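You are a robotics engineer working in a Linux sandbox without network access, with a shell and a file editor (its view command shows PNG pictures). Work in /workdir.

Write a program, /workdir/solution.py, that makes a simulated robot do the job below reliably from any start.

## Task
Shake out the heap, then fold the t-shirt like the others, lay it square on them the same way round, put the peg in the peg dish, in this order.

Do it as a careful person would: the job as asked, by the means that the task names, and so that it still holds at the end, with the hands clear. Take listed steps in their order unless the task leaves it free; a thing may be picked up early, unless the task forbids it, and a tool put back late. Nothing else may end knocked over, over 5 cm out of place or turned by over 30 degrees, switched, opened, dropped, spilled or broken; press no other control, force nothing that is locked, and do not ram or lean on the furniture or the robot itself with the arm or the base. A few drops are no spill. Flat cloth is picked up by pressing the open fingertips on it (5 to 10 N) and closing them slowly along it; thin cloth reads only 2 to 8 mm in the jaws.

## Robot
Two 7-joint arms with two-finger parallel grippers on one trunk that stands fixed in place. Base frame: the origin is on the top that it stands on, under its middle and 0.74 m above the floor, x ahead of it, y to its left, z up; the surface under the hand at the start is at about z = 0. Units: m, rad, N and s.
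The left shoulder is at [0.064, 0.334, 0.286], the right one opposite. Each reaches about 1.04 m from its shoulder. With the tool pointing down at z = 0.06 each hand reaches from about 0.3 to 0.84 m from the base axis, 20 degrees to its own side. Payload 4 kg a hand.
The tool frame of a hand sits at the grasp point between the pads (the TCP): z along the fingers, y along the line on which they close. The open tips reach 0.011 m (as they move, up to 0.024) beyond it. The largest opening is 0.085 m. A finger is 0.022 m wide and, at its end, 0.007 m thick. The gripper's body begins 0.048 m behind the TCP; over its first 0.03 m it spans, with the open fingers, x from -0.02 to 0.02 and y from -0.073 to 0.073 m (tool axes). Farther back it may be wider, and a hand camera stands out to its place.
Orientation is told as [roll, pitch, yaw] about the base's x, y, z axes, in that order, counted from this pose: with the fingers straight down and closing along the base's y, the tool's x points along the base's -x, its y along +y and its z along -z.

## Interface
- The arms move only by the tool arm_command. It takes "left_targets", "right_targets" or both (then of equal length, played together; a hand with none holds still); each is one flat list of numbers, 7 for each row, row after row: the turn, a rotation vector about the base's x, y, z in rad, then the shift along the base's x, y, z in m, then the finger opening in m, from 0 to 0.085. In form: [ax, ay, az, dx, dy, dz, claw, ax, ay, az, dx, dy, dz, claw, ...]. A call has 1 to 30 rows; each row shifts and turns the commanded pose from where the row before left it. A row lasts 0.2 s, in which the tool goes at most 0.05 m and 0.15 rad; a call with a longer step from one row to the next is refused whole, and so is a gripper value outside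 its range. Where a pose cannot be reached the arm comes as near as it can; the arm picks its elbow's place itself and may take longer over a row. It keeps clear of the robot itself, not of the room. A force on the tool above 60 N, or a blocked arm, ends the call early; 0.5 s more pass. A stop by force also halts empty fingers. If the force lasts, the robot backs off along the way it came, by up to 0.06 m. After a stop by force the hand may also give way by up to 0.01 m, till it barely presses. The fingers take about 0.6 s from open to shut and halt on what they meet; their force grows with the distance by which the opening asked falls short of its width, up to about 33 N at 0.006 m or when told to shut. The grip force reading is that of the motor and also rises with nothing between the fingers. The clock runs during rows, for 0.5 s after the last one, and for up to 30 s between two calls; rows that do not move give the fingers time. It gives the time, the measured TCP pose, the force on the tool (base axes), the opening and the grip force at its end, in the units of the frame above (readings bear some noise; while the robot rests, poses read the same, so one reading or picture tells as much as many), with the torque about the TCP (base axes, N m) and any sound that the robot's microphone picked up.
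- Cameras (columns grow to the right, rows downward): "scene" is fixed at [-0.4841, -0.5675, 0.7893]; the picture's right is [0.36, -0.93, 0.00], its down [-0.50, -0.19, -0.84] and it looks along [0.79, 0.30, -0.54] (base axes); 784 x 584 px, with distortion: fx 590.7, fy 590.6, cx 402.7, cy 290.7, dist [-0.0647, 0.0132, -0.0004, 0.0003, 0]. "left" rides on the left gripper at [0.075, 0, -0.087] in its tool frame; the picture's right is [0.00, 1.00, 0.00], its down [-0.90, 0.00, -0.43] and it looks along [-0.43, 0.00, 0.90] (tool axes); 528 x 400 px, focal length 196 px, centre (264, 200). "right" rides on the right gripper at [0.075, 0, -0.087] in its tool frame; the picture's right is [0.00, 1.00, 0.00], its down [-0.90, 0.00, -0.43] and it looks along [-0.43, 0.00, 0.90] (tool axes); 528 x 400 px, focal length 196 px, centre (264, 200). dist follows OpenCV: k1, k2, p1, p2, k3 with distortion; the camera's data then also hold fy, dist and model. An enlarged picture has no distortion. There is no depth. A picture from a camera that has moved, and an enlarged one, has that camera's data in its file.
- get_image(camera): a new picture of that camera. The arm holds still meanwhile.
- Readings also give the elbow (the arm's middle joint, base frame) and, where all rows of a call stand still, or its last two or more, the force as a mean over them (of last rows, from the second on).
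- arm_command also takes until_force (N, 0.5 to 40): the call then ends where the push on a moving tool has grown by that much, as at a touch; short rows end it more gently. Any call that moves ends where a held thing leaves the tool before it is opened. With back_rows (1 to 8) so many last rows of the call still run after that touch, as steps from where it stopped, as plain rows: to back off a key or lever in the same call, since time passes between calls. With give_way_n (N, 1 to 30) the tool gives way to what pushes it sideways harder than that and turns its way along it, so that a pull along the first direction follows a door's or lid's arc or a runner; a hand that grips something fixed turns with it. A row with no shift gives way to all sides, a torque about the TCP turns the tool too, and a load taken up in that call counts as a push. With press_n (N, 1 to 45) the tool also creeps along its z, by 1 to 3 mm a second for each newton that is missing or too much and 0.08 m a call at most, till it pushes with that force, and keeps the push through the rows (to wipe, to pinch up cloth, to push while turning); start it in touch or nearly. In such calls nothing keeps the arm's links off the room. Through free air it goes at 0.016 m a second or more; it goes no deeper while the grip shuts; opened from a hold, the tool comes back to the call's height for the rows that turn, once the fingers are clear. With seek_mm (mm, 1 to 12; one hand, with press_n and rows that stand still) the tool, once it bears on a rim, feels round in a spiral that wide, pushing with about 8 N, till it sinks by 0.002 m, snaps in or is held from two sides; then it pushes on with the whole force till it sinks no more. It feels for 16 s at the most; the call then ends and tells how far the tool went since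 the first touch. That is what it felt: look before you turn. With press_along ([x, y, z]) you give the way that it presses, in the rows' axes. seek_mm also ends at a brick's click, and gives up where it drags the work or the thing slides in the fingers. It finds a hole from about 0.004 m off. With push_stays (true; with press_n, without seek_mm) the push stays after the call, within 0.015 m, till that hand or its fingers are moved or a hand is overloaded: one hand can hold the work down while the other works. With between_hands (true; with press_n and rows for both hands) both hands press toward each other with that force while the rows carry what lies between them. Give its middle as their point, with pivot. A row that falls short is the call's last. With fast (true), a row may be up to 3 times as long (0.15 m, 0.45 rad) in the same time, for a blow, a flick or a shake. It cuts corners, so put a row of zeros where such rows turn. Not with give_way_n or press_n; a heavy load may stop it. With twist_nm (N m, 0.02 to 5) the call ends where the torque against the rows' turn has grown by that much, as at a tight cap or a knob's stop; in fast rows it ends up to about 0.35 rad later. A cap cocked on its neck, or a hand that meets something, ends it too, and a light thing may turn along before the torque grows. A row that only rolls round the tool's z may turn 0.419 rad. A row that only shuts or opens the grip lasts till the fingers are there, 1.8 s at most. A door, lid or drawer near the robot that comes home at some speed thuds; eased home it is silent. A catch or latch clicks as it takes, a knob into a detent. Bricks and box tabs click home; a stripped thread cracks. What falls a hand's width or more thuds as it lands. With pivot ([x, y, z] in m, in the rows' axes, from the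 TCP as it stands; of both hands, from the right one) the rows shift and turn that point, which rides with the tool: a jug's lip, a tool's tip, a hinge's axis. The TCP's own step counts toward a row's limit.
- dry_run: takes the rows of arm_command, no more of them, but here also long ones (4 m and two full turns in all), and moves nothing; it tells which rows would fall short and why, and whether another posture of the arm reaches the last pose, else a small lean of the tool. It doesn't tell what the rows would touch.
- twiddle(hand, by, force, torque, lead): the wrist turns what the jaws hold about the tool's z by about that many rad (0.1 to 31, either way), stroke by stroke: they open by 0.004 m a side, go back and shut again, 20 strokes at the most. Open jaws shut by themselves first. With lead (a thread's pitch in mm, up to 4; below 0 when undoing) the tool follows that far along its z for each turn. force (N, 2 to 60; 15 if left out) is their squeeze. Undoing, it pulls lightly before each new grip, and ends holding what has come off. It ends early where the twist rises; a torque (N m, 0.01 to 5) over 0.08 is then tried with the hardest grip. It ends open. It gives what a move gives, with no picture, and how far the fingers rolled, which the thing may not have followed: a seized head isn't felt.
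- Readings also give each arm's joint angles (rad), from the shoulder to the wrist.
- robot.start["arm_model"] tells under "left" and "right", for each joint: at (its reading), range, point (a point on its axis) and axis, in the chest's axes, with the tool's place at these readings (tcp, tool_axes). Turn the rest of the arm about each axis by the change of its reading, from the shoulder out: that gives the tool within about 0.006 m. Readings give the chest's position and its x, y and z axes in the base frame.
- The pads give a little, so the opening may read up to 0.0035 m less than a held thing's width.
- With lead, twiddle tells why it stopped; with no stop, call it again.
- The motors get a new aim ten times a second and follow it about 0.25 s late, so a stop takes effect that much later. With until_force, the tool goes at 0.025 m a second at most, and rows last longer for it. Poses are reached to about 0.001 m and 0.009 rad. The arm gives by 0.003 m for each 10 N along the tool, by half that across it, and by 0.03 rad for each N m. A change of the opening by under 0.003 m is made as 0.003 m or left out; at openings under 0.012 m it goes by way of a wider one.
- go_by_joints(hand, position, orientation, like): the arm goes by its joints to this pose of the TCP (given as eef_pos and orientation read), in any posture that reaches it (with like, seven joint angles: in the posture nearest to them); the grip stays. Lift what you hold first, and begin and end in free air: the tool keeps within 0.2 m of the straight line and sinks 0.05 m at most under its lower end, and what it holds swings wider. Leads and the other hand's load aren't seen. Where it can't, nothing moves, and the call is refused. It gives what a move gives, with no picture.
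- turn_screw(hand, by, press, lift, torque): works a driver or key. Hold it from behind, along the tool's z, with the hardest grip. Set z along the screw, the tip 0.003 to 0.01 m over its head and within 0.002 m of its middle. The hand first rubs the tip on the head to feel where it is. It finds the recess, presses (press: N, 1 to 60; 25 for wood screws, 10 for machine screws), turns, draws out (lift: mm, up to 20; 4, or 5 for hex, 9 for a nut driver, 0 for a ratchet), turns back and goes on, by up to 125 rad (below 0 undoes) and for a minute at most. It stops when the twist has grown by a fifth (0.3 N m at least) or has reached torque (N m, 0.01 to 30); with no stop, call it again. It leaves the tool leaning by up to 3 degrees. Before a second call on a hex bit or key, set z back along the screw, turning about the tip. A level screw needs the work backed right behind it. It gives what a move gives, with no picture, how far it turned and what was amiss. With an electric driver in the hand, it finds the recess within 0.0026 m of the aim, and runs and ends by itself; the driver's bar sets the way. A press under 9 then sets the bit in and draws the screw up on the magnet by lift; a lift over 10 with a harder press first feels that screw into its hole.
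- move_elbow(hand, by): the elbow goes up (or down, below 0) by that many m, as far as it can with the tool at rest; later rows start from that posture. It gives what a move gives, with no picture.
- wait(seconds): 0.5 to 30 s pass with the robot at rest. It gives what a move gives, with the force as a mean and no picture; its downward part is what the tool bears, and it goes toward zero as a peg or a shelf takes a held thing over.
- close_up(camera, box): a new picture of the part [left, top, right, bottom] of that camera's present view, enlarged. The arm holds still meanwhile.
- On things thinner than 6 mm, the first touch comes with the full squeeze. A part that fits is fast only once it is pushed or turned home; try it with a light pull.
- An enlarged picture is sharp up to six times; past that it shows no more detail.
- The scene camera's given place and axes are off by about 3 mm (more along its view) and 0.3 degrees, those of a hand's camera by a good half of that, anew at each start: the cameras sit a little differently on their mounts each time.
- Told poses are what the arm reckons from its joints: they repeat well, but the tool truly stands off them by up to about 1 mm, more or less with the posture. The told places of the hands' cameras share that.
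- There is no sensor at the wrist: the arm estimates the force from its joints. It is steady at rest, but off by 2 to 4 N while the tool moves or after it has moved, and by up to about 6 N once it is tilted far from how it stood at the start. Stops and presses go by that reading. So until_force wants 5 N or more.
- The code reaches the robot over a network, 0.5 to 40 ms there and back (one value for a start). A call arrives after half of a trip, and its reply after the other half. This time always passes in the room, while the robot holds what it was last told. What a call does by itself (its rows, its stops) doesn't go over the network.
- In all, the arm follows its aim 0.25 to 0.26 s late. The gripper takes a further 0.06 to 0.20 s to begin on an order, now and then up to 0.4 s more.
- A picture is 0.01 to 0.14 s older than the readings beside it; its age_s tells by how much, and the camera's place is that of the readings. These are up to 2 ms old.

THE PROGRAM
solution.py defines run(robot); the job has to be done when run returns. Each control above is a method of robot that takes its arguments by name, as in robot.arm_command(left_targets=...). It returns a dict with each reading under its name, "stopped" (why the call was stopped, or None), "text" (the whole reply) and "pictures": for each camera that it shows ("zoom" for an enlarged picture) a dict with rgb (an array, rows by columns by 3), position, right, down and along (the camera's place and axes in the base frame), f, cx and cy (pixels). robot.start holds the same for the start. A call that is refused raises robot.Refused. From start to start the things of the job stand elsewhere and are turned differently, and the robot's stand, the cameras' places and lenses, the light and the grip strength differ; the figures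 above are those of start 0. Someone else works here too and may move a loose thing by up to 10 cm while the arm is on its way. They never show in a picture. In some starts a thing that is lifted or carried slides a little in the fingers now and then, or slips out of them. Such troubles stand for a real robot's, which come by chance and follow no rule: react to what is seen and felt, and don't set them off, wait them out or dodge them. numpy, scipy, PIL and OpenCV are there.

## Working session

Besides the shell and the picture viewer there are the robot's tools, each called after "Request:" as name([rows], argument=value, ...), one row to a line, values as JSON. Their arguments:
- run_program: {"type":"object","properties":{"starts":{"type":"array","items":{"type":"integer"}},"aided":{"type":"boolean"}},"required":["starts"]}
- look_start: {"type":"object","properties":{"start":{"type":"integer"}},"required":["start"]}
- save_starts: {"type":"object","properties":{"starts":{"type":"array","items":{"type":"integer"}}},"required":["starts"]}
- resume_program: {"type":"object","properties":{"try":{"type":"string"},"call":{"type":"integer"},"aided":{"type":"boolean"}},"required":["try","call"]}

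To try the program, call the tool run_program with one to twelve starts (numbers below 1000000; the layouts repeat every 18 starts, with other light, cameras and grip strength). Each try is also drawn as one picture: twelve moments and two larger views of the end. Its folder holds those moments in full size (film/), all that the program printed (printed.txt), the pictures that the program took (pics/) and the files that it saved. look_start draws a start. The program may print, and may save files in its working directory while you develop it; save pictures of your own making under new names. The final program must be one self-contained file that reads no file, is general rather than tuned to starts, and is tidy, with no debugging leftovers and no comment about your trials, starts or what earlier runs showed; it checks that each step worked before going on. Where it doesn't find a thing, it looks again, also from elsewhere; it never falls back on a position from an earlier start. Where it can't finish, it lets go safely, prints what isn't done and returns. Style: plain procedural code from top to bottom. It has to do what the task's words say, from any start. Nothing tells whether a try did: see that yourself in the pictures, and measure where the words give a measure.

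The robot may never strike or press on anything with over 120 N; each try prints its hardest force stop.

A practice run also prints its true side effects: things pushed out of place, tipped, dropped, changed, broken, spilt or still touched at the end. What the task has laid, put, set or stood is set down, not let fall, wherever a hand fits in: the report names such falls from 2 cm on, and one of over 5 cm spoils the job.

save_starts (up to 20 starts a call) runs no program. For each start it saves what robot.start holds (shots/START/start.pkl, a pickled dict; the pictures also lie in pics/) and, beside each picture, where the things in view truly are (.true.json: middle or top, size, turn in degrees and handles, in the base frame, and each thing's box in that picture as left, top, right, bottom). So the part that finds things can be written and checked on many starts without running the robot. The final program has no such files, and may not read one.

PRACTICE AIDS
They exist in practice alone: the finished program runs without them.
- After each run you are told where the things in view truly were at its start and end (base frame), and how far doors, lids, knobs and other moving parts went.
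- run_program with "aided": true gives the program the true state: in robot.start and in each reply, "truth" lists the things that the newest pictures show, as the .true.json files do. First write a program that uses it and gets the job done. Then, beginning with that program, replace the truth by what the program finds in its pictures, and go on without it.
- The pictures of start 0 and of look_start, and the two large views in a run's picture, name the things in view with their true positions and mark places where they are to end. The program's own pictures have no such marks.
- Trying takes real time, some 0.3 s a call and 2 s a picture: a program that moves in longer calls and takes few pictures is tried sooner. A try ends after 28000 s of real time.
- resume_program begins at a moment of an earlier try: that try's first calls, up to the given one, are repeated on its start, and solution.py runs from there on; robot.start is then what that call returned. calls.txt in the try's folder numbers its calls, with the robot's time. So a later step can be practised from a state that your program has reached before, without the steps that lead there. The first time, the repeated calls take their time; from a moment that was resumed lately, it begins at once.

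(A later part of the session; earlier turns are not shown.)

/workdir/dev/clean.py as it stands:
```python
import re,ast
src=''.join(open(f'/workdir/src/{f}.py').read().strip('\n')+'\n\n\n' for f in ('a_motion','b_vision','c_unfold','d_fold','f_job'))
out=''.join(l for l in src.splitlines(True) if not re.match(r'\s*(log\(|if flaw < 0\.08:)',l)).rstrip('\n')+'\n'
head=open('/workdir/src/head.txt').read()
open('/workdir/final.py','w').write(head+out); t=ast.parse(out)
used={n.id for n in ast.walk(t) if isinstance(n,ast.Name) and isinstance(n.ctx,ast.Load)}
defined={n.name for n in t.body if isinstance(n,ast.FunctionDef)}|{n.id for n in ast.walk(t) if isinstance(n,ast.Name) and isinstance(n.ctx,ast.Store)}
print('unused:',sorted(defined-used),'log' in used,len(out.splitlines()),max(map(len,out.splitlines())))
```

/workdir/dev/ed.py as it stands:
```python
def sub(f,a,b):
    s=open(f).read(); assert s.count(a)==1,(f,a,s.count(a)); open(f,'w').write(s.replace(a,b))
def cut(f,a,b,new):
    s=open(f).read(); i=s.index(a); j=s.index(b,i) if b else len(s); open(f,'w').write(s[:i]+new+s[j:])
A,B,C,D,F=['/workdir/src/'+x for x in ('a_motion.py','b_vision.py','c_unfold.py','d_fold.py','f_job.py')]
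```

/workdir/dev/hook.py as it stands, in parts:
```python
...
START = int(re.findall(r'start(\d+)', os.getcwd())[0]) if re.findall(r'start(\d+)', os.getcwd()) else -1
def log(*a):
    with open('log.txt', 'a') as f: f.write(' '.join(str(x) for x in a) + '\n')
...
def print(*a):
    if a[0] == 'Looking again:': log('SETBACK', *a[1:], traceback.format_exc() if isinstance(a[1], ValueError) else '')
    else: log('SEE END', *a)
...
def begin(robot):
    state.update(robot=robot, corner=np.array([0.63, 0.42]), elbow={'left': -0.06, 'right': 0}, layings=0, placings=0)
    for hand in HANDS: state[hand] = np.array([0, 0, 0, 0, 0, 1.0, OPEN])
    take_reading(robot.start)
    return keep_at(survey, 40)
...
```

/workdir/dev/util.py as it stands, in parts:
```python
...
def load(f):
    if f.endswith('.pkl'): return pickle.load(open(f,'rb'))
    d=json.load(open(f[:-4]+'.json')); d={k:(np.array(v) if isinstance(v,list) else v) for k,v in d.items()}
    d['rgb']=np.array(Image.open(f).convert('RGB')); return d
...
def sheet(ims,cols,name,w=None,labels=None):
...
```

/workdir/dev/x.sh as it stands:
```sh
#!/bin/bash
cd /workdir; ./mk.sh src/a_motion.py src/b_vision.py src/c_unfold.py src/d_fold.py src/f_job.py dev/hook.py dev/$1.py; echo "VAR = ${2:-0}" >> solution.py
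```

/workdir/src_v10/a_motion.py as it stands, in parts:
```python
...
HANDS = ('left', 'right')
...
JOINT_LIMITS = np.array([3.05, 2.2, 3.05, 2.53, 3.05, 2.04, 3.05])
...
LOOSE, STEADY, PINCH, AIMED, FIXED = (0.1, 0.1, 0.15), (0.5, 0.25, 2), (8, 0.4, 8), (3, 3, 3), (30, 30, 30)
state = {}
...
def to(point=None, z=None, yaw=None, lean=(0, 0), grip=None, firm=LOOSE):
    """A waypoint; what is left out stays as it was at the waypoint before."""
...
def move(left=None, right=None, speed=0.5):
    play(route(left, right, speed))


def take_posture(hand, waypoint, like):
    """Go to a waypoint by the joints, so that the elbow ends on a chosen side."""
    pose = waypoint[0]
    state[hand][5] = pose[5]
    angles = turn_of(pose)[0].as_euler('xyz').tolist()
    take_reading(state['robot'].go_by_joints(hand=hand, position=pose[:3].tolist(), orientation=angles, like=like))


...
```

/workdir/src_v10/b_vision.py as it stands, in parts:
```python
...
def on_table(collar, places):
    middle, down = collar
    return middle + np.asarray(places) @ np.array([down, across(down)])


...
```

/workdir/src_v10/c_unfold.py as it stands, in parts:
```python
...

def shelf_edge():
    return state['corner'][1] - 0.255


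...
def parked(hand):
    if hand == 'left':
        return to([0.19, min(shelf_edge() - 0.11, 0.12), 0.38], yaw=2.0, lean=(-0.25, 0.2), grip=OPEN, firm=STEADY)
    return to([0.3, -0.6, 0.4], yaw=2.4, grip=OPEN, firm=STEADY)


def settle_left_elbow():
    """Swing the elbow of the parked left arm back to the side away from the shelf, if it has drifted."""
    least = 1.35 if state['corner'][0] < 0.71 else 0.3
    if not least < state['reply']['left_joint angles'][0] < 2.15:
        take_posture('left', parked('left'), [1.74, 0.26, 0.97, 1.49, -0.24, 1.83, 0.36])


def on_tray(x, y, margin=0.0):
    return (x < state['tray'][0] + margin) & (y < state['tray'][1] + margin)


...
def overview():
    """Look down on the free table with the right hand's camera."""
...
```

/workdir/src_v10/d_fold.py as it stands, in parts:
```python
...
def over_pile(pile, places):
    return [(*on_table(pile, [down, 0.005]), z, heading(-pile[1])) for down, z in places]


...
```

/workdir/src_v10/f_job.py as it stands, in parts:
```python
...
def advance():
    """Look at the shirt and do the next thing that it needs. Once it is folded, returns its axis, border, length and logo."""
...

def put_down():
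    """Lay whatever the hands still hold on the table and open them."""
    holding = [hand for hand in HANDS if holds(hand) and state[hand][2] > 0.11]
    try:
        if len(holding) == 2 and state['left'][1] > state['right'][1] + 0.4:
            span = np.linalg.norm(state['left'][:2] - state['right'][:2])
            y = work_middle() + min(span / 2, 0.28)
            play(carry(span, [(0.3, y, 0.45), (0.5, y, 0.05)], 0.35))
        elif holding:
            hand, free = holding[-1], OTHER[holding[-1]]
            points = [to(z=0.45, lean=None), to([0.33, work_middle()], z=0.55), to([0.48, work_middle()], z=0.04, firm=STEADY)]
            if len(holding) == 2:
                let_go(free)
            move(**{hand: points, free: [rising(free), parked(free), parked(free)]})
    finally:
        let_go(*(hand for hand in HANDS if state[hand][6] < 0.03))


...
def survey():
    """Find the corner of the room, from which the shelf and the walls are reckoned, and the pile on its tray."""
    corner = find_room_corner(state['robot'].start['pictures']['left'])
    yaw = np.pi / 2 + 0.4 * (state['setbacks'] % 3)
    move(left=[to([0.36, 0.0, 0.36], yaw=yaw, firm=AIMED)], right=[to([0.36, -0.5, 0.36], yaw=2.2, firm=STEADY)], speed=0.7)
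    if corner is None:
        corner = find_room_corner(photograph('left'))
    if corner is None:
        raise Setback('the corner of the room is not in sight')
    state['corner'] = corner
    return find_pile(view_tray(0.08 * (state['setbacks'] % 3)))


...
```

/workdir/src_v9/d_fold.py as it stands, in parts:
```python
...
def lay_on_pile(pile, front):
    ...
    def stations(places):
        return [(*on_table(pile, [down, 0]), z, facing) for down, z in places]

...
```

```bash
cd /workdir; grep -v "^     [lr] " runs/038_start160/log.txt | cut -c1-200 | head -50; for s in 145 147 152 154 157; do echo == $s; grep -E "SETBACK|placed|NOT SQ|END|EXC|!!" runs/038_start$s/log.txt | cut -c1-200; tail -n 400 runs/038_start$s/log.txt | grep "^#" | tail -1 | cut -c1-60; done; python - <<'EOF'
exec(open('/workdir/dev/ev.py').read())
ims=[];nm=[]
for s in (145,147,152,154,157):
    for f in sorted(glob.glob(f'/workdir/runs/038_start{s}/p*square_on_pile*z.pkl')):
        ims.append(pickle.load(open(f,'rb'))['rgb']); nm.append(f'{s} '+f.split('/')[-1][:4])
sheet(ims,3,'/workdir/v/a.png',640,nm)
EOF
```

```text
CLOCK 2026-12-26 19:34
#1 [3s t=2.5 cpu=0.11] arm_command keep_at>survey rows=7 stop=None 
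#2 [5s t=3.5 cpu=0.09] arm_command keep_at>survey>view_tray rows=8 stop=None 
     !! right hand out of reach, approached as far as the arm can row 1 (row 1: joint 4 at its end (1 is at the shoulder); short by 0.0 m and 0.227 rad)
SETBACK a hand fell short 
#3 [9s t=6.2 cpu=0.05] arm_command keep_at>survey rows=5 stop=None 
#4 [18s t=13.0 cpu=0.08] arm_command keep_at>survey>view_tray rows=30 stop=None 
     !! right hand out of reach, approached as far as the arm can row 24 (row 24: joint 6, 7 at its end (1 is at the shoulder); short by 0.015 m and 0.227 rad)
SETBACK a hand fell short 
#5 [23s t=15.3 cpu=0.06] arm_command keep_at>survey rows=4 stop=None 
#6 [28s t=17.7 cpu=0.07] arm_command keep_at>survey>view_tray rows=13 stop=stopped in row 5 (right hand): the arm was blocked (upper arm on something outside); the commanded pose is now the measured o
     !! the right upper arm leant on something, up to 65 N 
     !! hardest press of base, trunk or arm so far 64 N
     !! stops so far 1
     !! stopped in row 5 (right hand) the arm was blocked (upper arm on something outside); the commanded pose is now the measured one
SETBACK stopped in row 5 (right hand): the arm was blocked (upper arm on something outside); the commanded pose is now the measured one 
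#7 [32s t=19.5 cpu=0.07] arm_command keep_at>survey rows=3 stop=None 
     !! right hand out of reach, approached as far as the arm can row 3 (row 3: joint 6 at its end (1 is at the shoulder); short by 0.002 m and 0.157 rad)
     !! the right upper arm leant on something, up to 6 N 
     !! hardest press of base, trunk or arm so far 64 N
     !! stops so far 1
#8 [35s t=20.3 cpu=0.06] arm_command keep_at>survey>view_tray rows=12 stop=None 
     !! right hand out of reach, approached as far as the arm can row 1 (row 1: joint 6 at its end (1 is at the shoulder); short by 0.0 m and 0.122 rad)
     !! the right upper arm leant on something, up to 24 N 
     !! hardest press of base, trunk or arm so far 64 N
     !! stops so far 1
SETBACK a hand fell short 
#9 [40s t=22.2 cpu=0.05] arm_command keep_at>survey rows=2 stop=stopped in row 2 (right hand): the arm was blocked (upper arm on something outside); the commanded pose is now the measured one 
     !! the right upper arm leant on something, up to 65 N 
     !! hardest press of base, trunk or arm so far 64 N
     !! stops so far 2
     !! stopped in row 2 (right hand) the arm was blocked (upper arm on something outside); the commanded pose is now the measured one
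SETBACK stopped in row 2 (right hand): the arm was blocked (upper arm on something outside); the commanded pose is now the measured one 
#10 [43s t=23.2 cpu=0.05] arm_command keep_at>survey rows=2 stop=stopped in row 2 (right hand): the arm was blocked (upper arm on something outside); the commanded pose is now the measured one 
     !! the right upper arm leant on something, up to 45 N 
     !! hardest press of base, trunk or arm so far 64 N
     !! stops so far 3
     !! stopped in row 2 (right hand) the arm was blocked (upper arm on something outside); the commanded pose is now the measured one
SETBACK stopped in row 2 (right hand): the arm was blocked (upper arm on something outside); the commanded pose is now the measured one 
#11 [45s t=24.1 cpu=0.06] arm_command keep_at>survey rows=2 stop=stopped in row 2 (right hand): the arm was blocked (upper arm on something outside); the commanded pose is now the measured one 
     !! the right upper arm leant on something, up to 37 N 
     !! hardest press of base, trunk or arm so far 64 N
     !! stops so far 4
     !! stopped in row 2 (right hand) the arm was blocked (upper arm on something outside); the commanded pose is now the measured one
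SETBACK stopped in row 2 (right hand): the arm was blocked (upper arm on something outside); the commanded pose is now the measured one 
#12 [48s t=25.0 cpu=0.05] arm_command keep_at>survey rows=2 stop=stopped in row 2 (right hand): the arm was blocked (upper arm on something outside); the commanded pose is now the measured one 
     !! the right upper arm leant on something, up to 52 N 
     !! hardest press of base, trunk or arm so far 64 N
     !! stops so far 5
     !! stopped in row 2 (right hand) the arm was blocked (upper arm on something outside); the commanded pose is now the measured one
== 145
SEE placed [-0.005  0.005] extent [-0.001  0.002 -0.141  0.163] 0.001133
SEE END The shirt lies folded on the pile and the peg is in its dish.
#101 [2448s t=0.0 cpu=0.00] get_image keep_at>put_peg_away>v
== 147
SEE placed [-0.004  0.004] extent [ 0.001  0.009 -0.135  0.153] 3.5e-05
SEE END The shirt lies folded on the pile and the peg is in its dish.
#97 [2365s t=0.0 cpu=0.00] get_image keep_at>put_peg_away>vi
== 152
SEE placed [-0.008  0.002] extent [-0.003 -0.005 -0.139  0.151] 0.000139
SEE END The shirt lies folded on the pile and the peg is in its dish.
#112 [3115s t=0.0 cpu=0.00] get_image keep_at>put_peg_away>v
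== 154
SEE placed [-0.019  0.017] extent [ 0.007 -0.001 -0.14   0.179] 0.0012599999999999998
NOT SQUARE
SEE placed [-0.005  0.009] extent [ 0.004  0.003 -0.134  0.148] 0.00026199999999999997
SEE END The shirt lies folded on the pile and the peg is in its dish.
#220 [5924s t=0.0 cpu=0.00] get_image keep_at>put_peg_away>v
== 157
SEE placed [-0.009  0.01 ] extent [ 0.003  0.003 -0.146  0.169] 0.000204
NOT SQUARE
SEE placed [-0.012 -0.008] extent [-0.003  0.002 -0.152  0.157] 0.000278
SEE END The shirt lies folded on the pile and the peg is in its dish.
#236 [6411s t=0.0 cpu=0.00] get_image keep_at>put_peg_away>v
```

View /workdir/v/a.png

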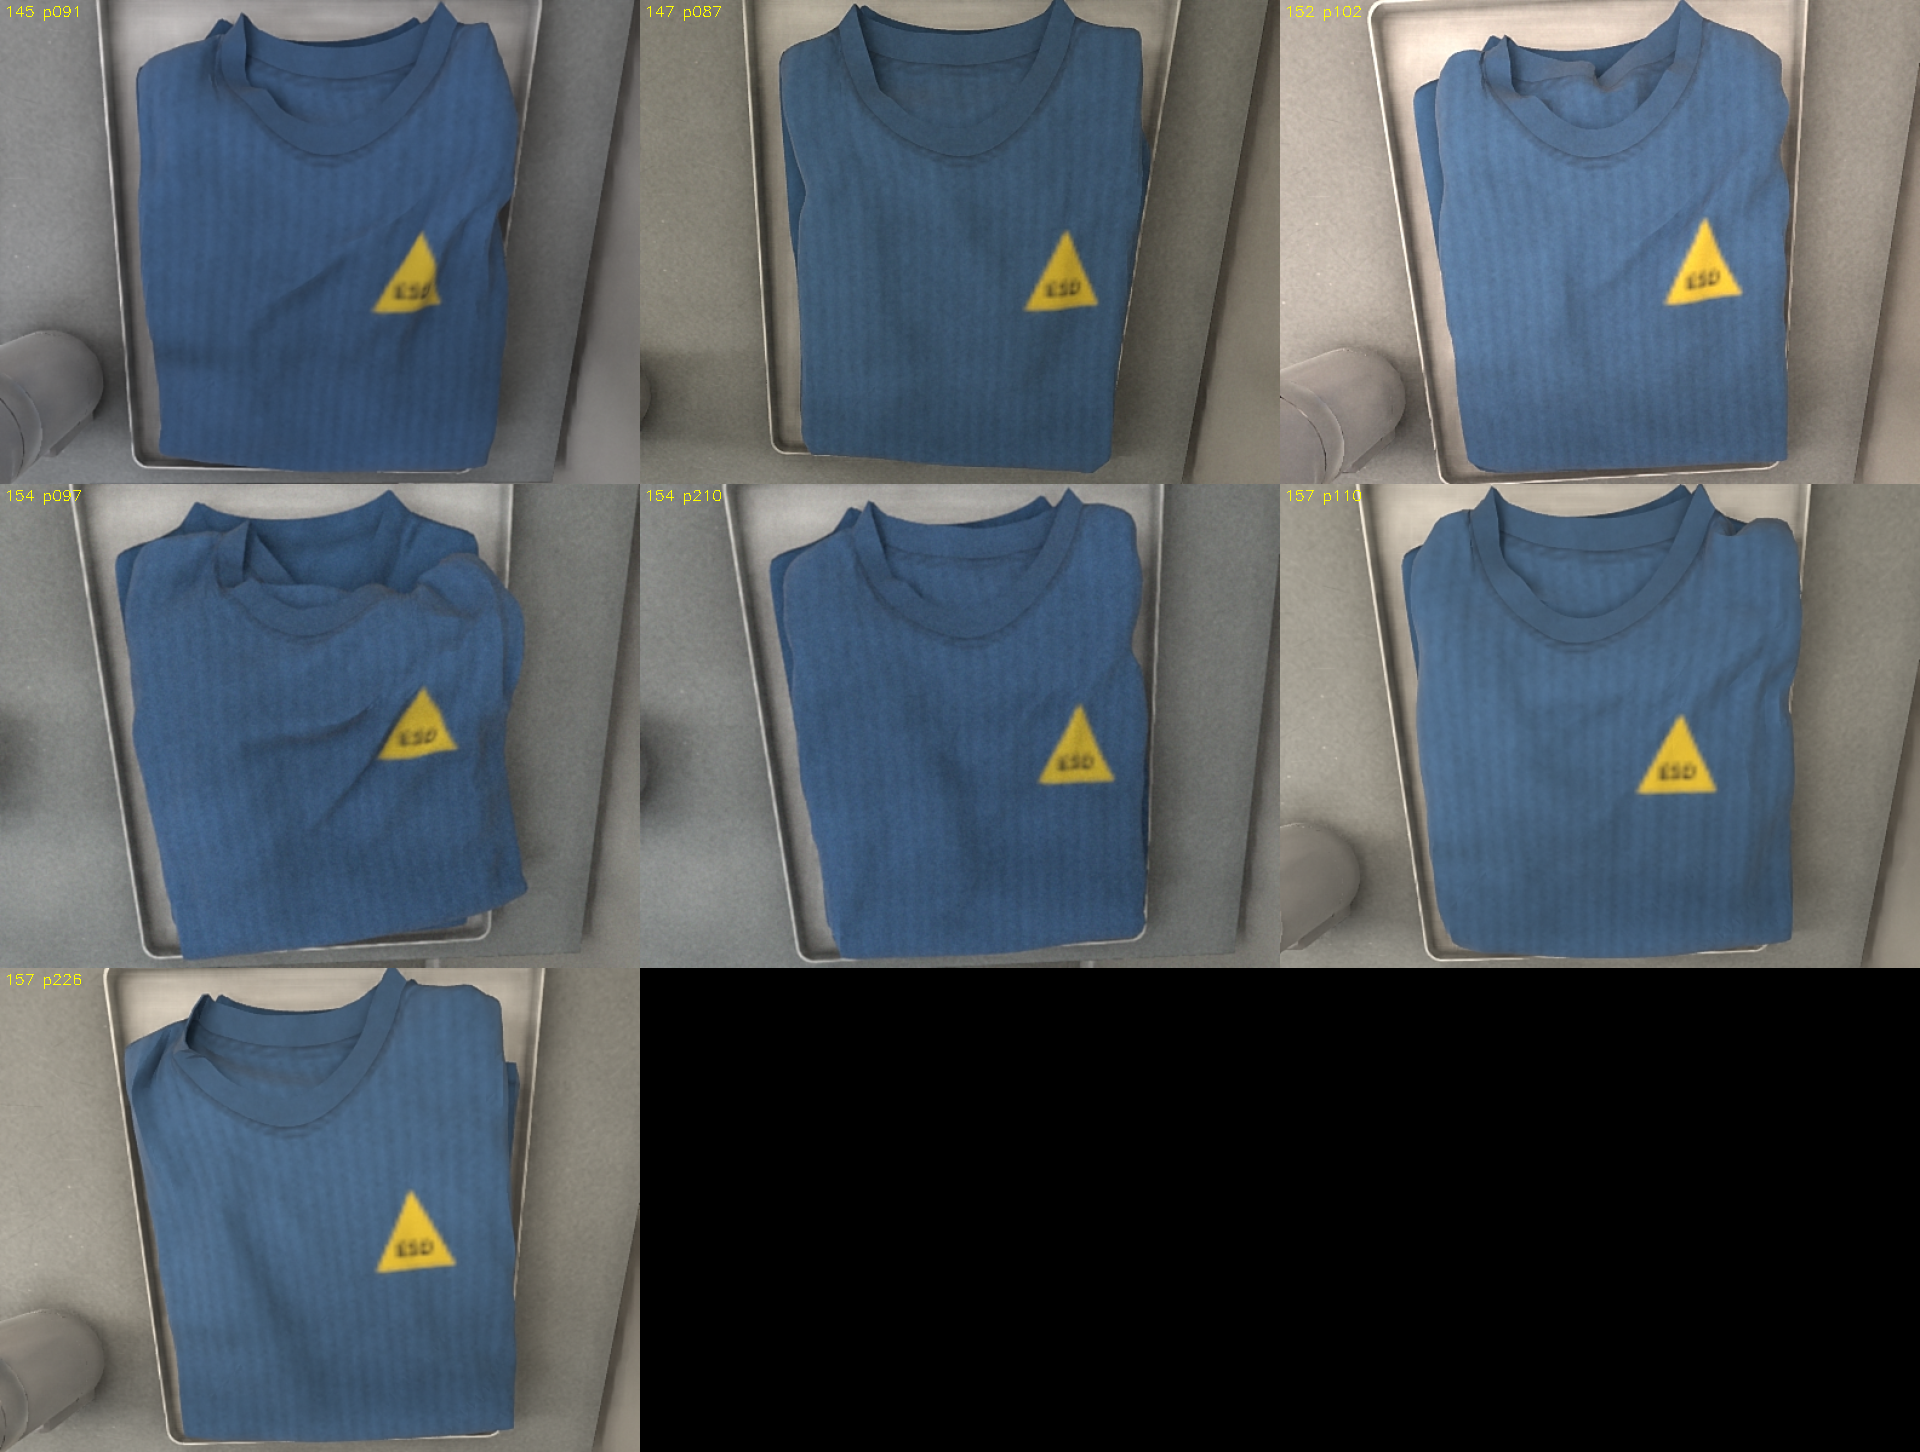

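```bash
cd /workdir; head -24 runs/038_start160/log.txt | sed -e 's/F=.* f=[0-9.]*//' | cut -c1-170; tail -5 runs/038_start160/log.txt | cut -c1-200; cat runs/038_start160/calls.txt | head -4; for s in 145 147 152 154 157; do sed -n '4p;7p' runs/038_start$s/log.txt | sed -e 's/F=.* f=[0-9.]*//'; done; python - <<'EOF'
import pickle,numpy as np
np.set_printoptions(precision=2,suppress=True,linewidth=200)
for n in range(18):
    s=pickle.load(open(f'/workdir/shots/{n}/start.pkl','rb')); print(n,np.array(s['right_eef_pos']),np.array(s['right_joint angles']),np.array(s['left_eef_pos']),np.array(s['left_joint angles']))
EOF
```

```text
CLOCK 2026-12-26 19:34
#1 [3s t=2.5 cpu=0.11] arm_command keep_at>survey rows=7 stop=None 
     l [ 0.36 -0.    0.36] o=[-0.01 -0.  ]  q=[ 1.39  0.4   0.89  1.31 -0.31  1.58  1.04] 
     r [ 0.36 -0.5   0.36] o=[ 0.35 -0.91]  q=[ 2.53 -0.44  1.76  2.49  1.34  1.92  3.02]
#2 [5s t=3.5 cpu=0.09] arm_command keep_at>survey>view_tray rows=8 stop=None 
     l [ 0.36 -0.    0.36] o=[-0.01  0.01]  q=[ 1.4   0.41  0.92  1.31 -0.32  1.59  0.94] 
     r [ 0.36 -0.5   0.36] o=[ 0.37 -0.91]  q=[ 2.63 -0.46  1.85  2.53  1.35  1.95  2.92]
     !! right hand out of reach, approached as far as the arm can row 1 (row 1: joint 4 at its end (1 is at the shoulder); short by 0.0 m and 0.227 rad)
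SETBACK a hand fell short 
#3 [9s t=6.2 cpu=0.05] arm_command keep_at>survey rows=5 stop=None 
     l [ 0.36  -0.001  0.36 ] o=[ 0.   -0.01]  q=[ 1.45  0.41  0.98  1.33 -0.34  1.57  0.67] 
     r [ 0.36  -0.501  0.361] o=[ 0.73 -0.06]  q=[ 1.52 -1.29  0.34  2.26  1.19  1.76  3.01]
#4 [18s t=13.0 cpu=0.08] arm_command keep_at>survey>view_tray rows=30 stop=None 
     l [0.266 0.033 0.372] o=[-0.18  0.09]  q=[ 1.58  0.33  0.99  1.4  -0.3   1.75  0.53] 
     r [ 0.231 -0.576  0.389] o=[0.1  0.91]  q=[ 1.23 -1.26  1.34  1.32  0.08  2.05  3.06]
     !! right hand out of reach, approached as far as the arm can row 24 (row 24: joint 6, 7 at its end (1 is at the shoulder); short by 0.015 m and 0.227 rad)
SETBACK a hand fell short 
#5 [23s t=15.3 cpu=0.06] arm_command keep_at>survey rows=4 stop=None 
     l [0.36 0.   0.36] o=[ 0. -0.]  q=[ 1.5   0.43  1.08  1.33 -0.38  1.59  0.3 ] 
     r [ 0.361 -0.5    0.36 ] o=[-0.29  0.9 ]  q=[ 1.8  -1.91  1.12  1.3  -0.04  1.91  2.75]
#6 [28s t=17.7 cpu=0.07] arm_command keep_at>survey>view_tray rows=13 stop=stopped in row 5 (right hand): the arm was blocked (upper arm on something outside); the comman
     l [ 0.359 -0.001  0.36 ] o=[0.01 0.01]  q=[ 1.5   0.43  1.07  1.33 -0.37  1.58  0.31] 
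     r [ 0.359 -0.498  0.371] o=[-0.45  0.63]  q=[ 1.89 -2.    1.29  1.37 -0.35  1.91  2.59]
     !! the right upper arm leant on something, up to 65 N 
     !! right hand out of reach, approached as far as the arm can row 1 (row 1: joint 6 at its end (1 is at the shoulder); short by 0.001 m and 0.14 rad)
     !! hardest press of base, trunk or arm so far 64 N
     !! stops so far 8
SETBACK a hand fell short 
SEE END Not done: the whole job, as the work place was not recognised
1 2.5 s arm_command
2 3.5 s arm_command
3 6.2 s arm_command
4 13.0 s arm_command
     r [ 0.36  -0.5    0.361] o=[ 0.   -0.37]  q=[-0.09 -0.01  0.09  1.77  0.39  1.33 -0.86]
     r [ 0.125 -0.555  0.42 ] o=[ 0.06 -0.  ]  q=[ 0.22 -0.54  0.81  1.69  0.36  1.77  0.58]
     r [ 0.36 -0.5   0.36] o=[ 0.17 -0.57]  q=[ 0.14 -0.13  0.1   2.    0.69  1.18 -1.25]
     r [ 0.118 -0.655  0.419] o=[ 0.09 -0.03]  q=[ 0.5  -0.6   1.13  1.53  0.52  1.76  0.7 ]
     r [ 0.36 -0.5   0.36] o=[ 0.13 -0.49]  q=[ 0.08 -0.11  0.13  1.92  0.56  1.2  -1.08]
     r [ 0.12  -0.551  0.42 ] o=[0.05 0.01]  q=[ 0.3  -0.59  0.8   1.7   0.39  1.82  0.51]
     r [ 0.36  -0.499  0.361] o=[ 0.14 -0.52]  q=[ 0.29 -0.12  0.28  1.96  0.63  1.22 -1.17]
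     r [ 0.018 -0.653  0.419] o=[ 0.09 -0.01]  q=[ 0.4  -0.78  1.01  1.49  0.66  1.95  0.76]
     r [ 0.36  -0.5    0.361] o=[ 0.12 -0.48]  q=[ 0.12 -0.11  0.18  1.92  0.55  1.21 -1.06]
     r [ 0.123 -0.599  0.419] o=[ 0.06 -0.01]  q=[ 0.35 -0.54  0.97  1.62  0.43  1.76  0.64]
0 [ 0.45 -0.56  0.29] [-0.16  0.37  0.55  1.5  -0.2   1.33 -2.42] [ 0.46 -0.02  0.38] [ 0.74  0.56  0.04  0.85 -0.02  1.73  2.43]
1 [ 0.41 -0.63  0.29] [-0.61  0.38  0.16  1.45 -0.06  1.32 -2.37] [ 0.45 -0.08  0.36] [ 0.73  0.67 -0.21  0.73  0.13  1.75  2.27]
2 [ 0.43 -0.61  0.27] [-0.48  0.41  0.26  1.45 -0.11  1.29 -2.39] [ 0.46 -0.06  0.38] [ 0.81  0.64  0.07  0.71 -0.04  1.79  2.38]
3 [ 0.33 -0.49  0.38] [-0.54  0.01  0.01  1.61  0.    1.52 -2.6 ] [ 0.46 -0.05  0.38] [ 0.79  0.62  0.06  0.75 -0.04  1.77  2.4 ]
4 [ 0.4  -0.57  0.35] [-0.36  0.24  0.36  1.44 -0.09  1.47 -2.42] [ 0.46 -0.06  0.37] [ 0.82  0.63  0.09  0.77 -0.05  1.74  2.39]
5 [ 0.48 -0.51  0.34] [ 0.14  0.41  0.85  1.34 -0.3   1.52 -2.46] [ 0.45 -0.08  0.36] [ 0.84  0.66  0.08  0.76 -0.05  1.72  2.36]
6 [ 0.44 -0.54  0.29] [-0.06  0.35  0.63  1.55 -0.21  1.3  -2.43] [ 0.37 -0.07  0.38] [ 0.94  0.47  0.07  1.   -0.03  1.67  2.26]
7 [ 0.39 -0.49  0.34] [ 0.06  0.15  0.59  1.62 -0.08  1.41 -2.6 ] [ 0.45 -0.08  0.31] [ 0.73  0.66 -0.17  0.9   0.11  1.58  2.27]
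8 [ 0.44 -0.53  0.3 ] [-0.    0.33  0.69  1.55 -0.21  1.34 -2.43] [ 0.46 -0.01  0.38] [ 0.72  0.53  0.03  0.9  -0.02  1.71  2.45]
9 [ 0.42 -0.44  0.28] [ 0.28  0.21  0.73  1.75 -0.15  1.24 -2.65] [ 0.46 -0.05  0.38] [ 0.79  0.61  0.07  0.75 -0.04  1.77  2.4 ]
10 [ 0.37 -0.52  0.34] [-0.05  0.12  0.57  1.64 -0.07  1.4  -2.51] [ 0.46 -0.02  0.38] [ 0.62  0.56 -0.21  0.87  0.11  1.72  2.36]
11 [ 0.41 -0.53  0.29] [-0.06  0.28  0.61  1.65 -0.16  1.27 -2.44] [ 0.37 -0.07  0.37] [ 0.91  0.47  0.    1.02 -0.    1.64  2.23]
12 [ 0.38 -0.5   0.37] [-0.01  0.11  0.56  1.57 -0.06  1.48 -2.57] [ 0.46 -0.05  0.36] [ 0.82  0.6   0.13  0.85 -0.07  1.7   2.43]
13 [ 0.44 -0.61  0.29] [-0.43  0.41  0.3   1.41 -0.13  1.33 -2.4 ] [ 0.54 -0.02  0.28] [ 0.5   0.76 -0.33  0.84  0.23  1.56  2.4 ]
14 [ 0.41 -0.54  0.33] [-0.1   0.25  0.59  1.54 -0.14  1.39 -2.44] [ 0.37 -0.07  0.38] [ 0.48  0.61 -0.94  0.98  0.49  1.75  1.91]
15 [ 0.41 -0.54  0.37] [-0.12  0.24  0.58  1.42 -0.13  1.52 -2.45] [ 0.54 -0.09  0.27] [ 0.64  0.88 -0.28  0.62  0.21  1.66  2.34]
16 [ 0.37 -0.54  0.38] [-0.24  0.14  0.44  1.49 -0.06  1.52 -2.46] [ 0.54 -0.06  0.28] [ 0.88  0.84  0.6   0.72 -0.43  1.67  2.65]
17 [ 0.39 -0.49  0.34] [ 0.01  0.15  0.55  1.6  -0.08  1.42 -2.6 ] [ 0.46 -0.05  0.38] [ 0.78  0.61  0.06  0.77 -0.03  1.77  2.4 ]
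```

View /workdir/runs/038_start160/film.png

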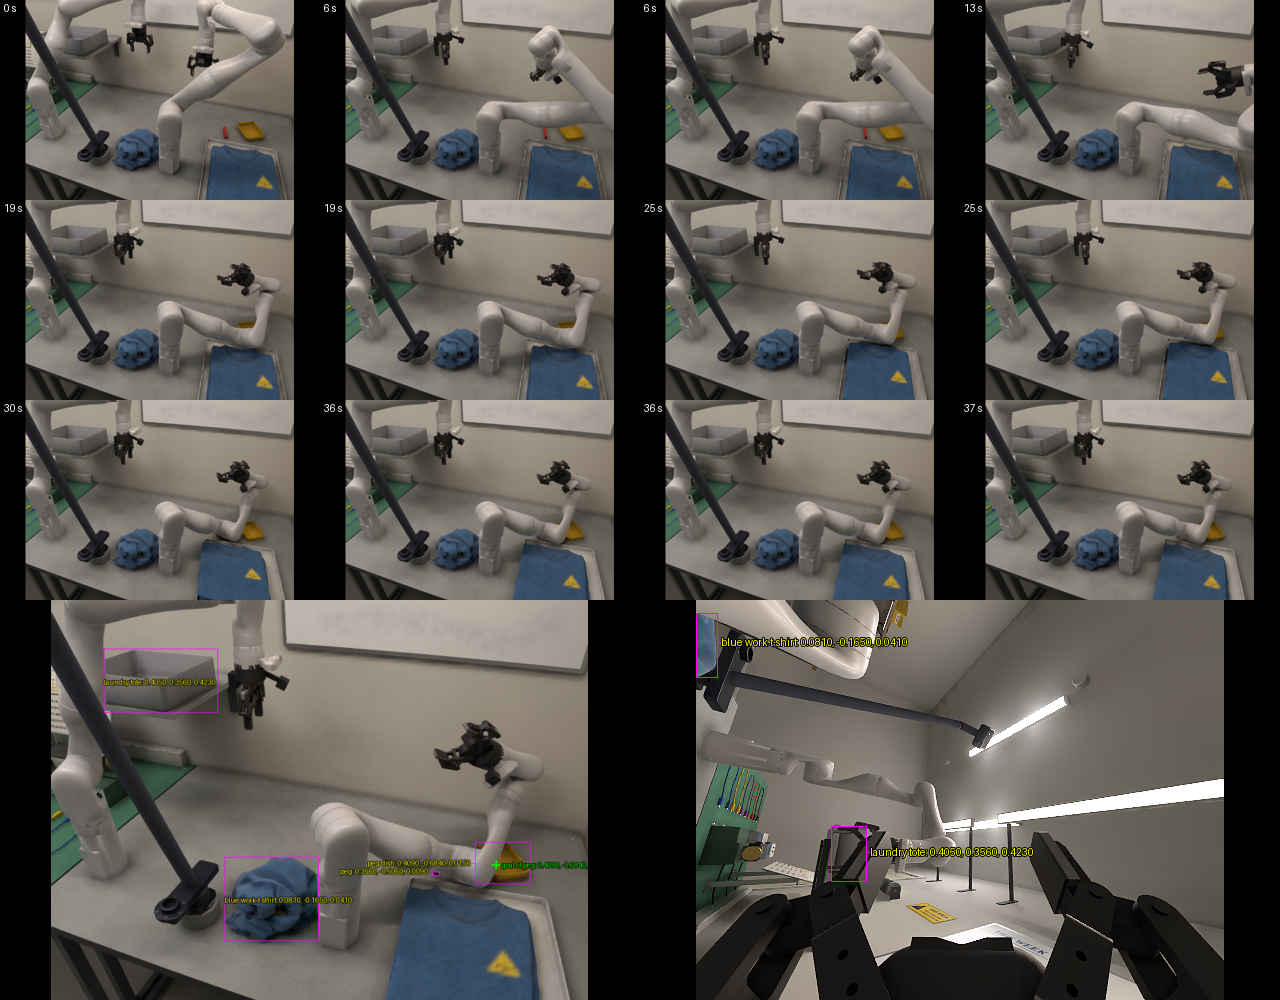

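Request:
save_starts(starts=[160,301,302,303,304,305,306,307,308,309,310,311,312,313,314,315,316,317,318,319])

```text
shots/160: start.pkl, pics/000_scene.true.json, pics/000_right.true.json, pics/000_left.true.json
shots/301: start.pkl, pics/000_scene.true.json, pics/000_right.true.json, pics/000_left.true.json
shots/302: start.pkl, pics/000_scene.true.json, pics/000_right.true.json, pics/000_left.true.json
shots/303: start.pkl, pics/000_scene.true.json, pics/000_right.true.json, pics/000_left.true.json
shots/304: start.pkl, pics/000_scene.true.json, pics/000_right.true.json, pics/000_left.true.json
shots/305: start.pkl, pics/000_scene.true.json, pics/000_right.true.json, pics/000_left.true.json
shots/306: start.pkl, pics/000_scene.true.json, pics/000_right.true.json, pics/000_left.true.json
shots/307: start.pkl, pics/000_scene.true.json, pics/000_right.true.json, pics/000_left.true.json
shots/308: start.pkl, pics/000_scene.true.json, pics/000_right.true.json, pics/000_left.true.json
shots/309: start.pkl, pics/000_scene.true.json, pics/000_right.true.json, pics/000_left.true.json
shots/310: start.pkl, pics/000_scene.true.json, pics/000_right.true.json, pics/000_left.true.json
shots/311: start.pkl, pics/000_scene.true.json, pics/000_right.true.json, pics/000_left.true.json
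shots/312: start.pkl, pics/000_scene.true.json, pics/000_right.true.json, pics/000_left.true.json
shots/313: start.pkl, pics/000_scene.true.json, pics/000_right.true.json, pics/000_left.true.json
shots/314: start.pkl, pics/000_scene.true.json, pics/000_right.true.json, pics/000_left.true.json
shots/315: start.pkl, pics/000_scene.true.json, pics/000_right.true.json, pics/000_left.true.json
shots/316: start.pkl, pics/000_scene.true.json, pics/000_right.true.json, pics/000_left.true.json
shots/317: start.pkl, pics/000_scene.true.json, pics/000_right.true.json, pics/000_left.true.json
shots/318: start.pkl, pics/000_scene.true.json, pics/000_right.true.json, pics/000_left.true.json
shots/319: start.pkl, pics/000_scene.true.json, pics/000_right.true.json, pics/000_left.true.json
```

```bash
cd /workdir; python - <<'EOF'
import pickle,numpy as np
np.set_printoptions(precision=2,suppress=True,linewidth=200)
for n in [160]+list(range(301,320)):
    s=pickle.load(open(f'/workdir/shots/{n}/start.pkl','rb')); print(n,np.array(s['right_eef_pos']),np.array(s['right_joint angles']),np.array(s['left_eef_pos']),np.array(s['left_joint angles']))
EOF
```

```text
160 [ 0.37 -0.39  0.32] [ 1.83 -0.75  1.17  1.8   0.68  1.67  2.43] [ 0.46 -0.03  0.38] [ 0.79  0.57  0.13  0.85 -0.07  1.72  2.45]
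301 [ 0.43 -0.62  0.33] [-0.39  0.39  0.43  1.32 -0.16  1.46 -2.33] [ 0.46 -0.05  0.37] [ 0.82  0.59  0.14  0.83 -0.08  1.72  2.43]
302 [ 0.44 -0.55  0.29] [-0.15  0.35  0.55  1.51 -0.19  1.33 -2.42] [ 0.46 -0.03  0.37] [ 0.79  0.56  0.13  0.88 -0.07  1.7   2.45]
303 [ 0.42 -0.46  0.36] [ 0.4   0.23  0.97  1.51 -0.19  1.5  -2.57] [ 0.46 -0.03  0.38] [ 0.76  0.57  0.06  0.83 -0.03  1.74  2.42]
304 [ 0.4  -0.48  0.34] [ 0.27  0.17  0.83  1.62 -0.12  1.41 -2.57] [ 0.45 -0.09  0.32] [ 0.84  0.66  0.06  0.88 -0.04  1.61  2.35]
305 [ 0.44 -0.6   0.3 ] [-0.36  0.38  0.38  1.41 -0.14  1.37 -2.4 ] [ 0.37 -0.07  0.36] [ 0.88  0.48 -0.06  1.07  0.03  1.59  2.2 ]
306 [ 0.4  -0.48  0.33] [ 0.24  0.18  0.8   1.62 -0.14  1.4  -2.57] [ 0.46 -0.04  0.38] [ 0.77  0.58  0.06  0.81 -0.03  1.75  2.42]
307 [ 0.41 -0.45  0.34] [ 0.44  0.17  0.93  1.64 -0.14  1.4  -2.64] [ 0.46 -0.05  0.37] [ 0.82  0.6   0.15  0.83 -0.08  1.72  2.43]
308 [ 0.41 -0.61  0.32] [-0.5   0.34  0.26  1.41 -0.09  1.4  -2.38] [ 0.54 -0.06  0.29] [ 0.7   0.81  0.07  0.69 -0.05  1.64  2.48]
309 [ 0.48 -0.5   0.34] [ 0.18  0.41  0.91  1.35 -0.33  1.53 -2.44] [ 0.45 -0.07  0.38] [ 0.8   0.64  0.02  0.72 -0.02  1.77  2.36]
310 [ 0.46 -0.49  0.38] [ 0.2   0.34  0.87  1.32 -0.26  1.6  -2.5 ] [ 0.45 -0.08  0.33] [ 0.73  0.66 -0.18  0.85  0.11  1.64  2.27]
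311 [ 0.45 -0.61  0.29] [-0.32  0.42  0.47  1.4  -0.19  1.37 -2.34] [ 0.54 -0.03  0.31] [ 0.66  0.76  0.06  0.72 -0.04  1.66  2.52]
312 [ 0.45 -0.58  0.32] [-0.16  0.41  0.65  1.37 -0.25  1.44 -2.34] [ 0.54 -0.01  0.28] [ 0.52  0.73 -0.23  0.89  0.15  1.54  2.45]
313 [ 0.4  -0.54  0.3 ] [-0.08  0.25  0.6   1.63 -0.15  1.31 -2.44] [ 0.54 -0.02  0.29] [ 0.55  0.75 -0.21  0.82  0.14  1.58  2.44]
314 [ 0.43 -0.65  0.29] [-0.46  0.46  0.41  1.36 -0.18  1.36 -2.27] [ 0.46 -0.03  0.38] [ 0.65  0.59 -0.2   0.81  0.12  1.75  2.34]
315 [ 0.44 -0.47  0.34] [ 0.34  0.28  0.94  1.52 -0.22  1.46 -2.53] [ 0.46 -0.01  0.36] [ 0.45  0.57 -0.51  0.98  0.27  1.65  2.27]
316 [ 0.46 -0.6   0.29] [-0.29  0.45  0.49  1.37 -0.21  1.38 -2.36] [ 0.45 -0.08  0.29] [ 0.73  0.66 -0.17  0.97  0.1   1.52  2.27]
317 [ 0.4  -0.51  0.31] [-0.03  0.22  0.58  1.63 -0.12  1.33 -2.51] [ 0.46 -0.05  0.38] [ 0.78  0.61  0.06  0.77 -0.03  1.77  2.4 ]
318 [ 0.43 -0.62  0.32] [-0.37  0.39  0.45  1.37 -0.17  1.42 -2.33] [ 0.45 -0.08  0.35] [ 0.72  0.66 -0.2   0.78  0.12  1.71  2.27]
319 [ 0.4  -0.42  0.34] [ 0.91  0.37  1.64  1.68 -0.37  1.49 -2.38] [ 0.54 -0.07  0.3 ] [ 0.71  0.83  0.07  0.62 -0.05  1.69  2.47]
```

```bash
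cd /workdir; cat > /tmp/e.py <<'EOF'
exec(open('dev/ed.py').read())
sub(D,"on_table(pile, [down, 0.005]), z,","on_table(pile, [down, 0]), z,")
sub(F,'''    move(left=[to([0.36, 0.0, 0.36], yaw=yaw, firm=AIMED)], right=[to([0.36, -0.5, 0.36], yaw=2.2, firm=STEADY)], speed=0.7)
''','''    take_posture('right', to([0.14, -0.6, 0.42], yaw=np.pi), [0.3, -0.55, 0.9, 1.6, 0.4, 1.77, 0.6])
    move(left=[to([0.36, 0.0, 0.36], yaw=yaw, firm=AIMED)], speed=0.7)
''')
sub(C,"take_posture('left', parked('left'), [1.74, 0.26, 0.97, 1.49, -0.24, 1.83, 0.36])","take_posture('left', parked('left'), PARKED_JOINTS['left'])")
sub(C,'''def shelf_edge():''','''PARKED_JOINTS = {'left': [1.74, 0.26, 0.97, 1.49, -0.24, 1.83, 0.36], 'right': [-0.4, 0.1, 0.45, 1.45, 0, 1.6, 0.1]}


def shelf_edge():''')
sub(C,'''def on_tray(''','''def unwind():
    """Park by its joints a raised arm that has run one of them against its stop."""
    for hand in HANDS:
        if (JOINT_LIMITS - np.abs(state['reply'][hand + '_joint angles']))[::2].min() < 0.08 and state[hand][2] > 0.12:
            take_posture(hand, parked(hand), PARKED_JOINTS[hand])


def on_tray(''')
sub(F,'''    put_down()
    if not advance():''','''    put_down()
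    if state['setbacks'] > 1:
        unwind()
    if not advance():''')
EOF
python /tmp/e.py; python dev/clean.py; cat > dev/main7.py <<'EOF'
def main(robot):
    log('SURVEY', begin(robot), state['corner'], state.get('tray')); overview()
    if START % 2 == 0:
        take_posture('right', parked('right'), PARKED_JOINTS['right']); unwind(); overview()
EOF
bash dev/x.sh main7
```

```text
unused: ['_', 'attempt'] False 1244 135
```

Request:
run_program(starts=[160,319,303,308,314,315], aided=true)

```text
start 160: the program ran to its end; ended at 21 s after 10 calls; force stops 0; side effects: none; picture: runs/040_start160/film.png
truly, at the start (base frame, m): blue work t-shirt middle [0.081, -0.165, 0.041], its own corners (two of the hem, then the upper outer ends) [[0.176, -0.153, 0.009], [0.073, -0.187, 0.001], [0.168, -0.058, 0.008], [0.156, -0.229, 0.001]], the middle of its top edge [-0.024, -0.131, 0.004], 12% lying open; peg middle [0.361, -0.555, 0.009], turned -79.0 degrees; peg dish top [0.409, -0.684, 0.004], turned -151.0 degrees; laundry tote middle [0.405, 0.356, 0.423], turned -91.0 degrees; peg dish middle [0.409, -0.684, 0.015], turned -151.0 degrees
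truly, at the end (base frame, m): blue work t-shirt middle [0.081, -0.165, 0.041], its own corners (two of the hem, then the upper outer ends) [[0.176, -0.153, 0.009], [0.073, -0.187, 0.001], [0.168, -0.058, 0.008], [0.156, -0.229, 0.001]], the middle of its top edge [-0.024, -0.131, 0.004], 12% lying open; peg middle [0.361, -0.555, 0.009], turned -79.0 degrees; peg dish top [0.409, -0.684, 0.004], turned -151.0 degrees; laundry tote middle [0.405, 0.356, 0.423], turned -91.0 degrees

start 319: the program ran to its end; ended at 16 s after 6 calls; force stops 0; side effects: none; picture: runs/040_start319/film.png
truly, at the start (base frame, m): blue work t-shirt middle [0.181, -0.115, 0.041], its own corners (two of the hem, then the upper outer ends) [[0.276, -0.103, 0.009], [0.173, -0.137, 0.001], [0.268, -0.008, 0.008], [0.256, -0.179, 0.001]], the middle of its top edge [0.076, -0.081, 0.004], 12% lying open; peg middle [0.498, -0.503, 0.009], turned -140.0 degrees; peg dish top [0.526, -0.667, 0.004], turned -92.0 degrees; folded work t-shirt middle [0.174, -0.602, 0.033], turned -87.0 degrees; peg dish middle [0.526, -0.667, 0.015], turned -92.0 degrees; folded work t-shirt middle [0.187, -0.596, 0.013], turned -89.0 degrees; shirt tray middle [0.179, -0.6, 0.013], turned -88.0 degrees
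truly, at the end (base frame, m): blue work t-shirt middle [0.181, -0.115, 0.041], its own corners (two of the hem, then the upper outer ends) [[0.276, -0.103, 0.009], [0.173, -0.137, 0.001], [0.268, -0.008, 0.008], [0.256, -0.179, 0.001]], the middle of its top edge [0.076, -0.081, 0.004], 12% lying open; peg middle [0.498, -0.503, 0.009], turned -140.0 degrees; peg dish top [0.526, -0.667, 0.004], turned -92.0 degrees; laundry tote middle [0.51, 0.405, 0.423], turned -90.0 degrees

start 303: the program ran to its end; ended at 17 s after 6 calls; force stops 0; side effects: none; picture: runs/040_start303/film.png
truly, at the start (base frame, m): blue work t-shirt middle [0.181, -0.115, 0.041], its own corners (two of the hem, then the upper outer ends) [[0.276, -0.103, 0.009], [0.173, -0.137, 0.001], [0.268, -0.008, 0.008], [0.256, -0.179, 0.001]], the middle of its top edge [0.076, -0.081, 0.004], 12% lying open; peg middle [0.461, -0.55, 0.009], turned -90.0 degrees; peg dish top [0.482, -0.673, 0.004], turned -90.0 degrees; peg dish middle [0.482, -0.673, 0.015], turned -90.0 degrees; laundry tote middle [0.508, 0.404, 0.423], turned -92.0 degrees; folded work t-shirt middle [0.163, -0.599, 0.033], turned -91.0 degrees
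truly, at the end (base frame, m): blue work t-shirt middle [0.181, -0.115, 0.041], its own corners (two of the hem, then the upper outer ends) [[0.276, -0.103, 0.009], [0.173, -0.137, 0.001], [0.268, -0.008, 0.008], [0.256, -0.179, 0.001]], the middle of its top edge [0.076, -0.081, 0.004], 12% lying open; peg middle [0.461, -0.55, 0.009], turned -90.0 degrees; peg dish top [0.482, -0.673, 0.004], turned -90.0 degrees; laundry tote middle [0.508, 0.404, 0.423], turned -92.0 degrees

start 308: the program ran to its end; ended at 22 s after 9 calls; force stops 0; side effects: none; picture: runs/040_start308/film.png
truly, at the start (base frame, m): blue work t-shirt middle [0.169, -0.085, 0.041], its own corners (two of the hem, then the upper outer ends) [[0.074, -0.097, 0.009], [0.177, -0.063, 0.001], [0.082, -0.192, 0.008], [0.095, -0.021, 0.001]], the middle of its top edge [0.275, -0.119, 0.004], 12% lying open; peg middle [0.52, -0.538, 0.009], turned 91.0 degrees; peg dish top [0.479, -0.676, 0.004], turned -89.0 degrees; peg dish middle [0.479, -0.676, 0.015], turned -89.0 degrees; folded work t-shirt middle [0.174, -0.626, 0.033], turned -86.0 degrees; folded work t-shirt middle [0.187, -0.618, 0.013], turned -88.0 degrees; shirt tray middle [0.179, -0.623, 0.013], turned -87.0 degrees
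truly, at the end (base frame, m): blue work t-shirt middle [0.169, -0.085, 0.041], its own corners (two of the hem, then the upper outer ends) [[0.074, -0.097, 0.009], [0.177, -0.063, 0.001], [0.082, -0.192, 0.008], [0.095, -0.021, 0.001]], the middle of its top edge [0.275, -0.119, 0.004], 12% lying open; peg middle [0.52, -0.538, 0.009], turned 91.0 degrees; peg dish top [0.479, -0.676, 0.004], turned -89.0 degrees; laundry tote middle [0.527, 0.397, 0.423], turned -90.0 degrees

start 314: the program ran to its end; ended at 23 s after 10 calls; force stops 0; side effects: none; picture: runs/040_start314/film.png
truly, at the start (base frame, m): blue work t-shirt middle [0.181, -0.065, 0.041], its own corners (two of the hem, then the upper outer ends) [[0.276, -0.053, 0.009], [0.173, -0.087, 0.001], [0.268, 0.042, 0.008], [0.256, -0.129, 0.001]], the middle of its top edge [0.075, -0.031, 0.004], 12% lying open; peg middle [0.44, -0.496, 0.009], turned 38.0 degrees; peg dish top [0.493, -0.633, 0.004], turned -104.0 degrees; peg dish middle [0.493, -0.633, 0.015], turned -104.0 degrees; folded work t-shirt middle [0.173, -0.568, 0.033], turned -86.0 degrees; folded work t-shirt middle [0.186, -0.56, 0.013], turned -88.0 degrees; shirt tray middle [0.178, -0.565, 0.013], turned -87.0 degrees
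truly, at the end (base frame, m): blue work t-shirt middle [0.181, -0.065, 0.041], its own corners (two of the hem, then the upper outer ends) [[0.276, -0.053, 0.009], [0.173, -0.087, 0.001], [0.268, 0.042, 0.008], [0.256, -0.129, 0.001]], the middle of its top edge [0.075, -0.031, 0.004], 12% lying open; peg middle [0.44, -0.496, 0.009], turned 38.0 degrees; peg dish top [0.493, -0.633, 0.004], turned -104.0 degrees

start 315: the program ran to its end; ended at 16 s after 6 calls; force stops 0; side effects: none; picture: runs/040_start315/film.png
truly, at the start (base frame, m): blue work t-shirt middle [0.081, -0.165, 0.041], its own corners (two of the hem, then the upper outer ends) [[0.176, -0.153, 0.009], [0.073, -0.187, 0.001], [0.168, -0.058, 0.008], [0.156, -0.229, 0.001]], the middle of its top edge [-0.025, -0.131, 0.004], 12% lying open; peg middle [0.39, -0.601, 0.009], turned -71.0 degrees; peg dish top [0.388, -0.71, 0.004], turned -15.0 degrees; laundry tote middle [0.403, 0.364, 0.423], turned -90.0 degrees; peg dish middle [0.388, -0.71, 0.015], turned -15.0 degrees
truly, at the end (base frame, m): blue work t-shirt middle [0.081, -0.165, 0.041], its own corners (two of the hem, then the upper outer ends) [[0.176, -0.153, 0.009], [0.073, -0.187, 0.001], [0.168, -0.058, 0.008], [0.156, -0.229, 0.001]], the middle of its top edge [-0.025, -0.131, 0.004], 12% lying open; peg middle [0.39, -0.601, 0.009], turned -71.0 degrees; peg dish top [0.388, -0.71, 0.004], turned -15.0 degrees; laundry tote middle [0.403, 0.364, 0.423], turned -90.0 degrees
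```

```bash
cd /workdir; for d in runs/039_*; do echo == $d; grep -E "SURVEY|SETBACK|EXC|!!|^     r " $d/log.txt | sed -e 's/F=.* f=[0-9.]*//' | cut -c1-150; done
```

```text
== runs/039_*grep: runs/039_*/log.txt: No such file or directory
```

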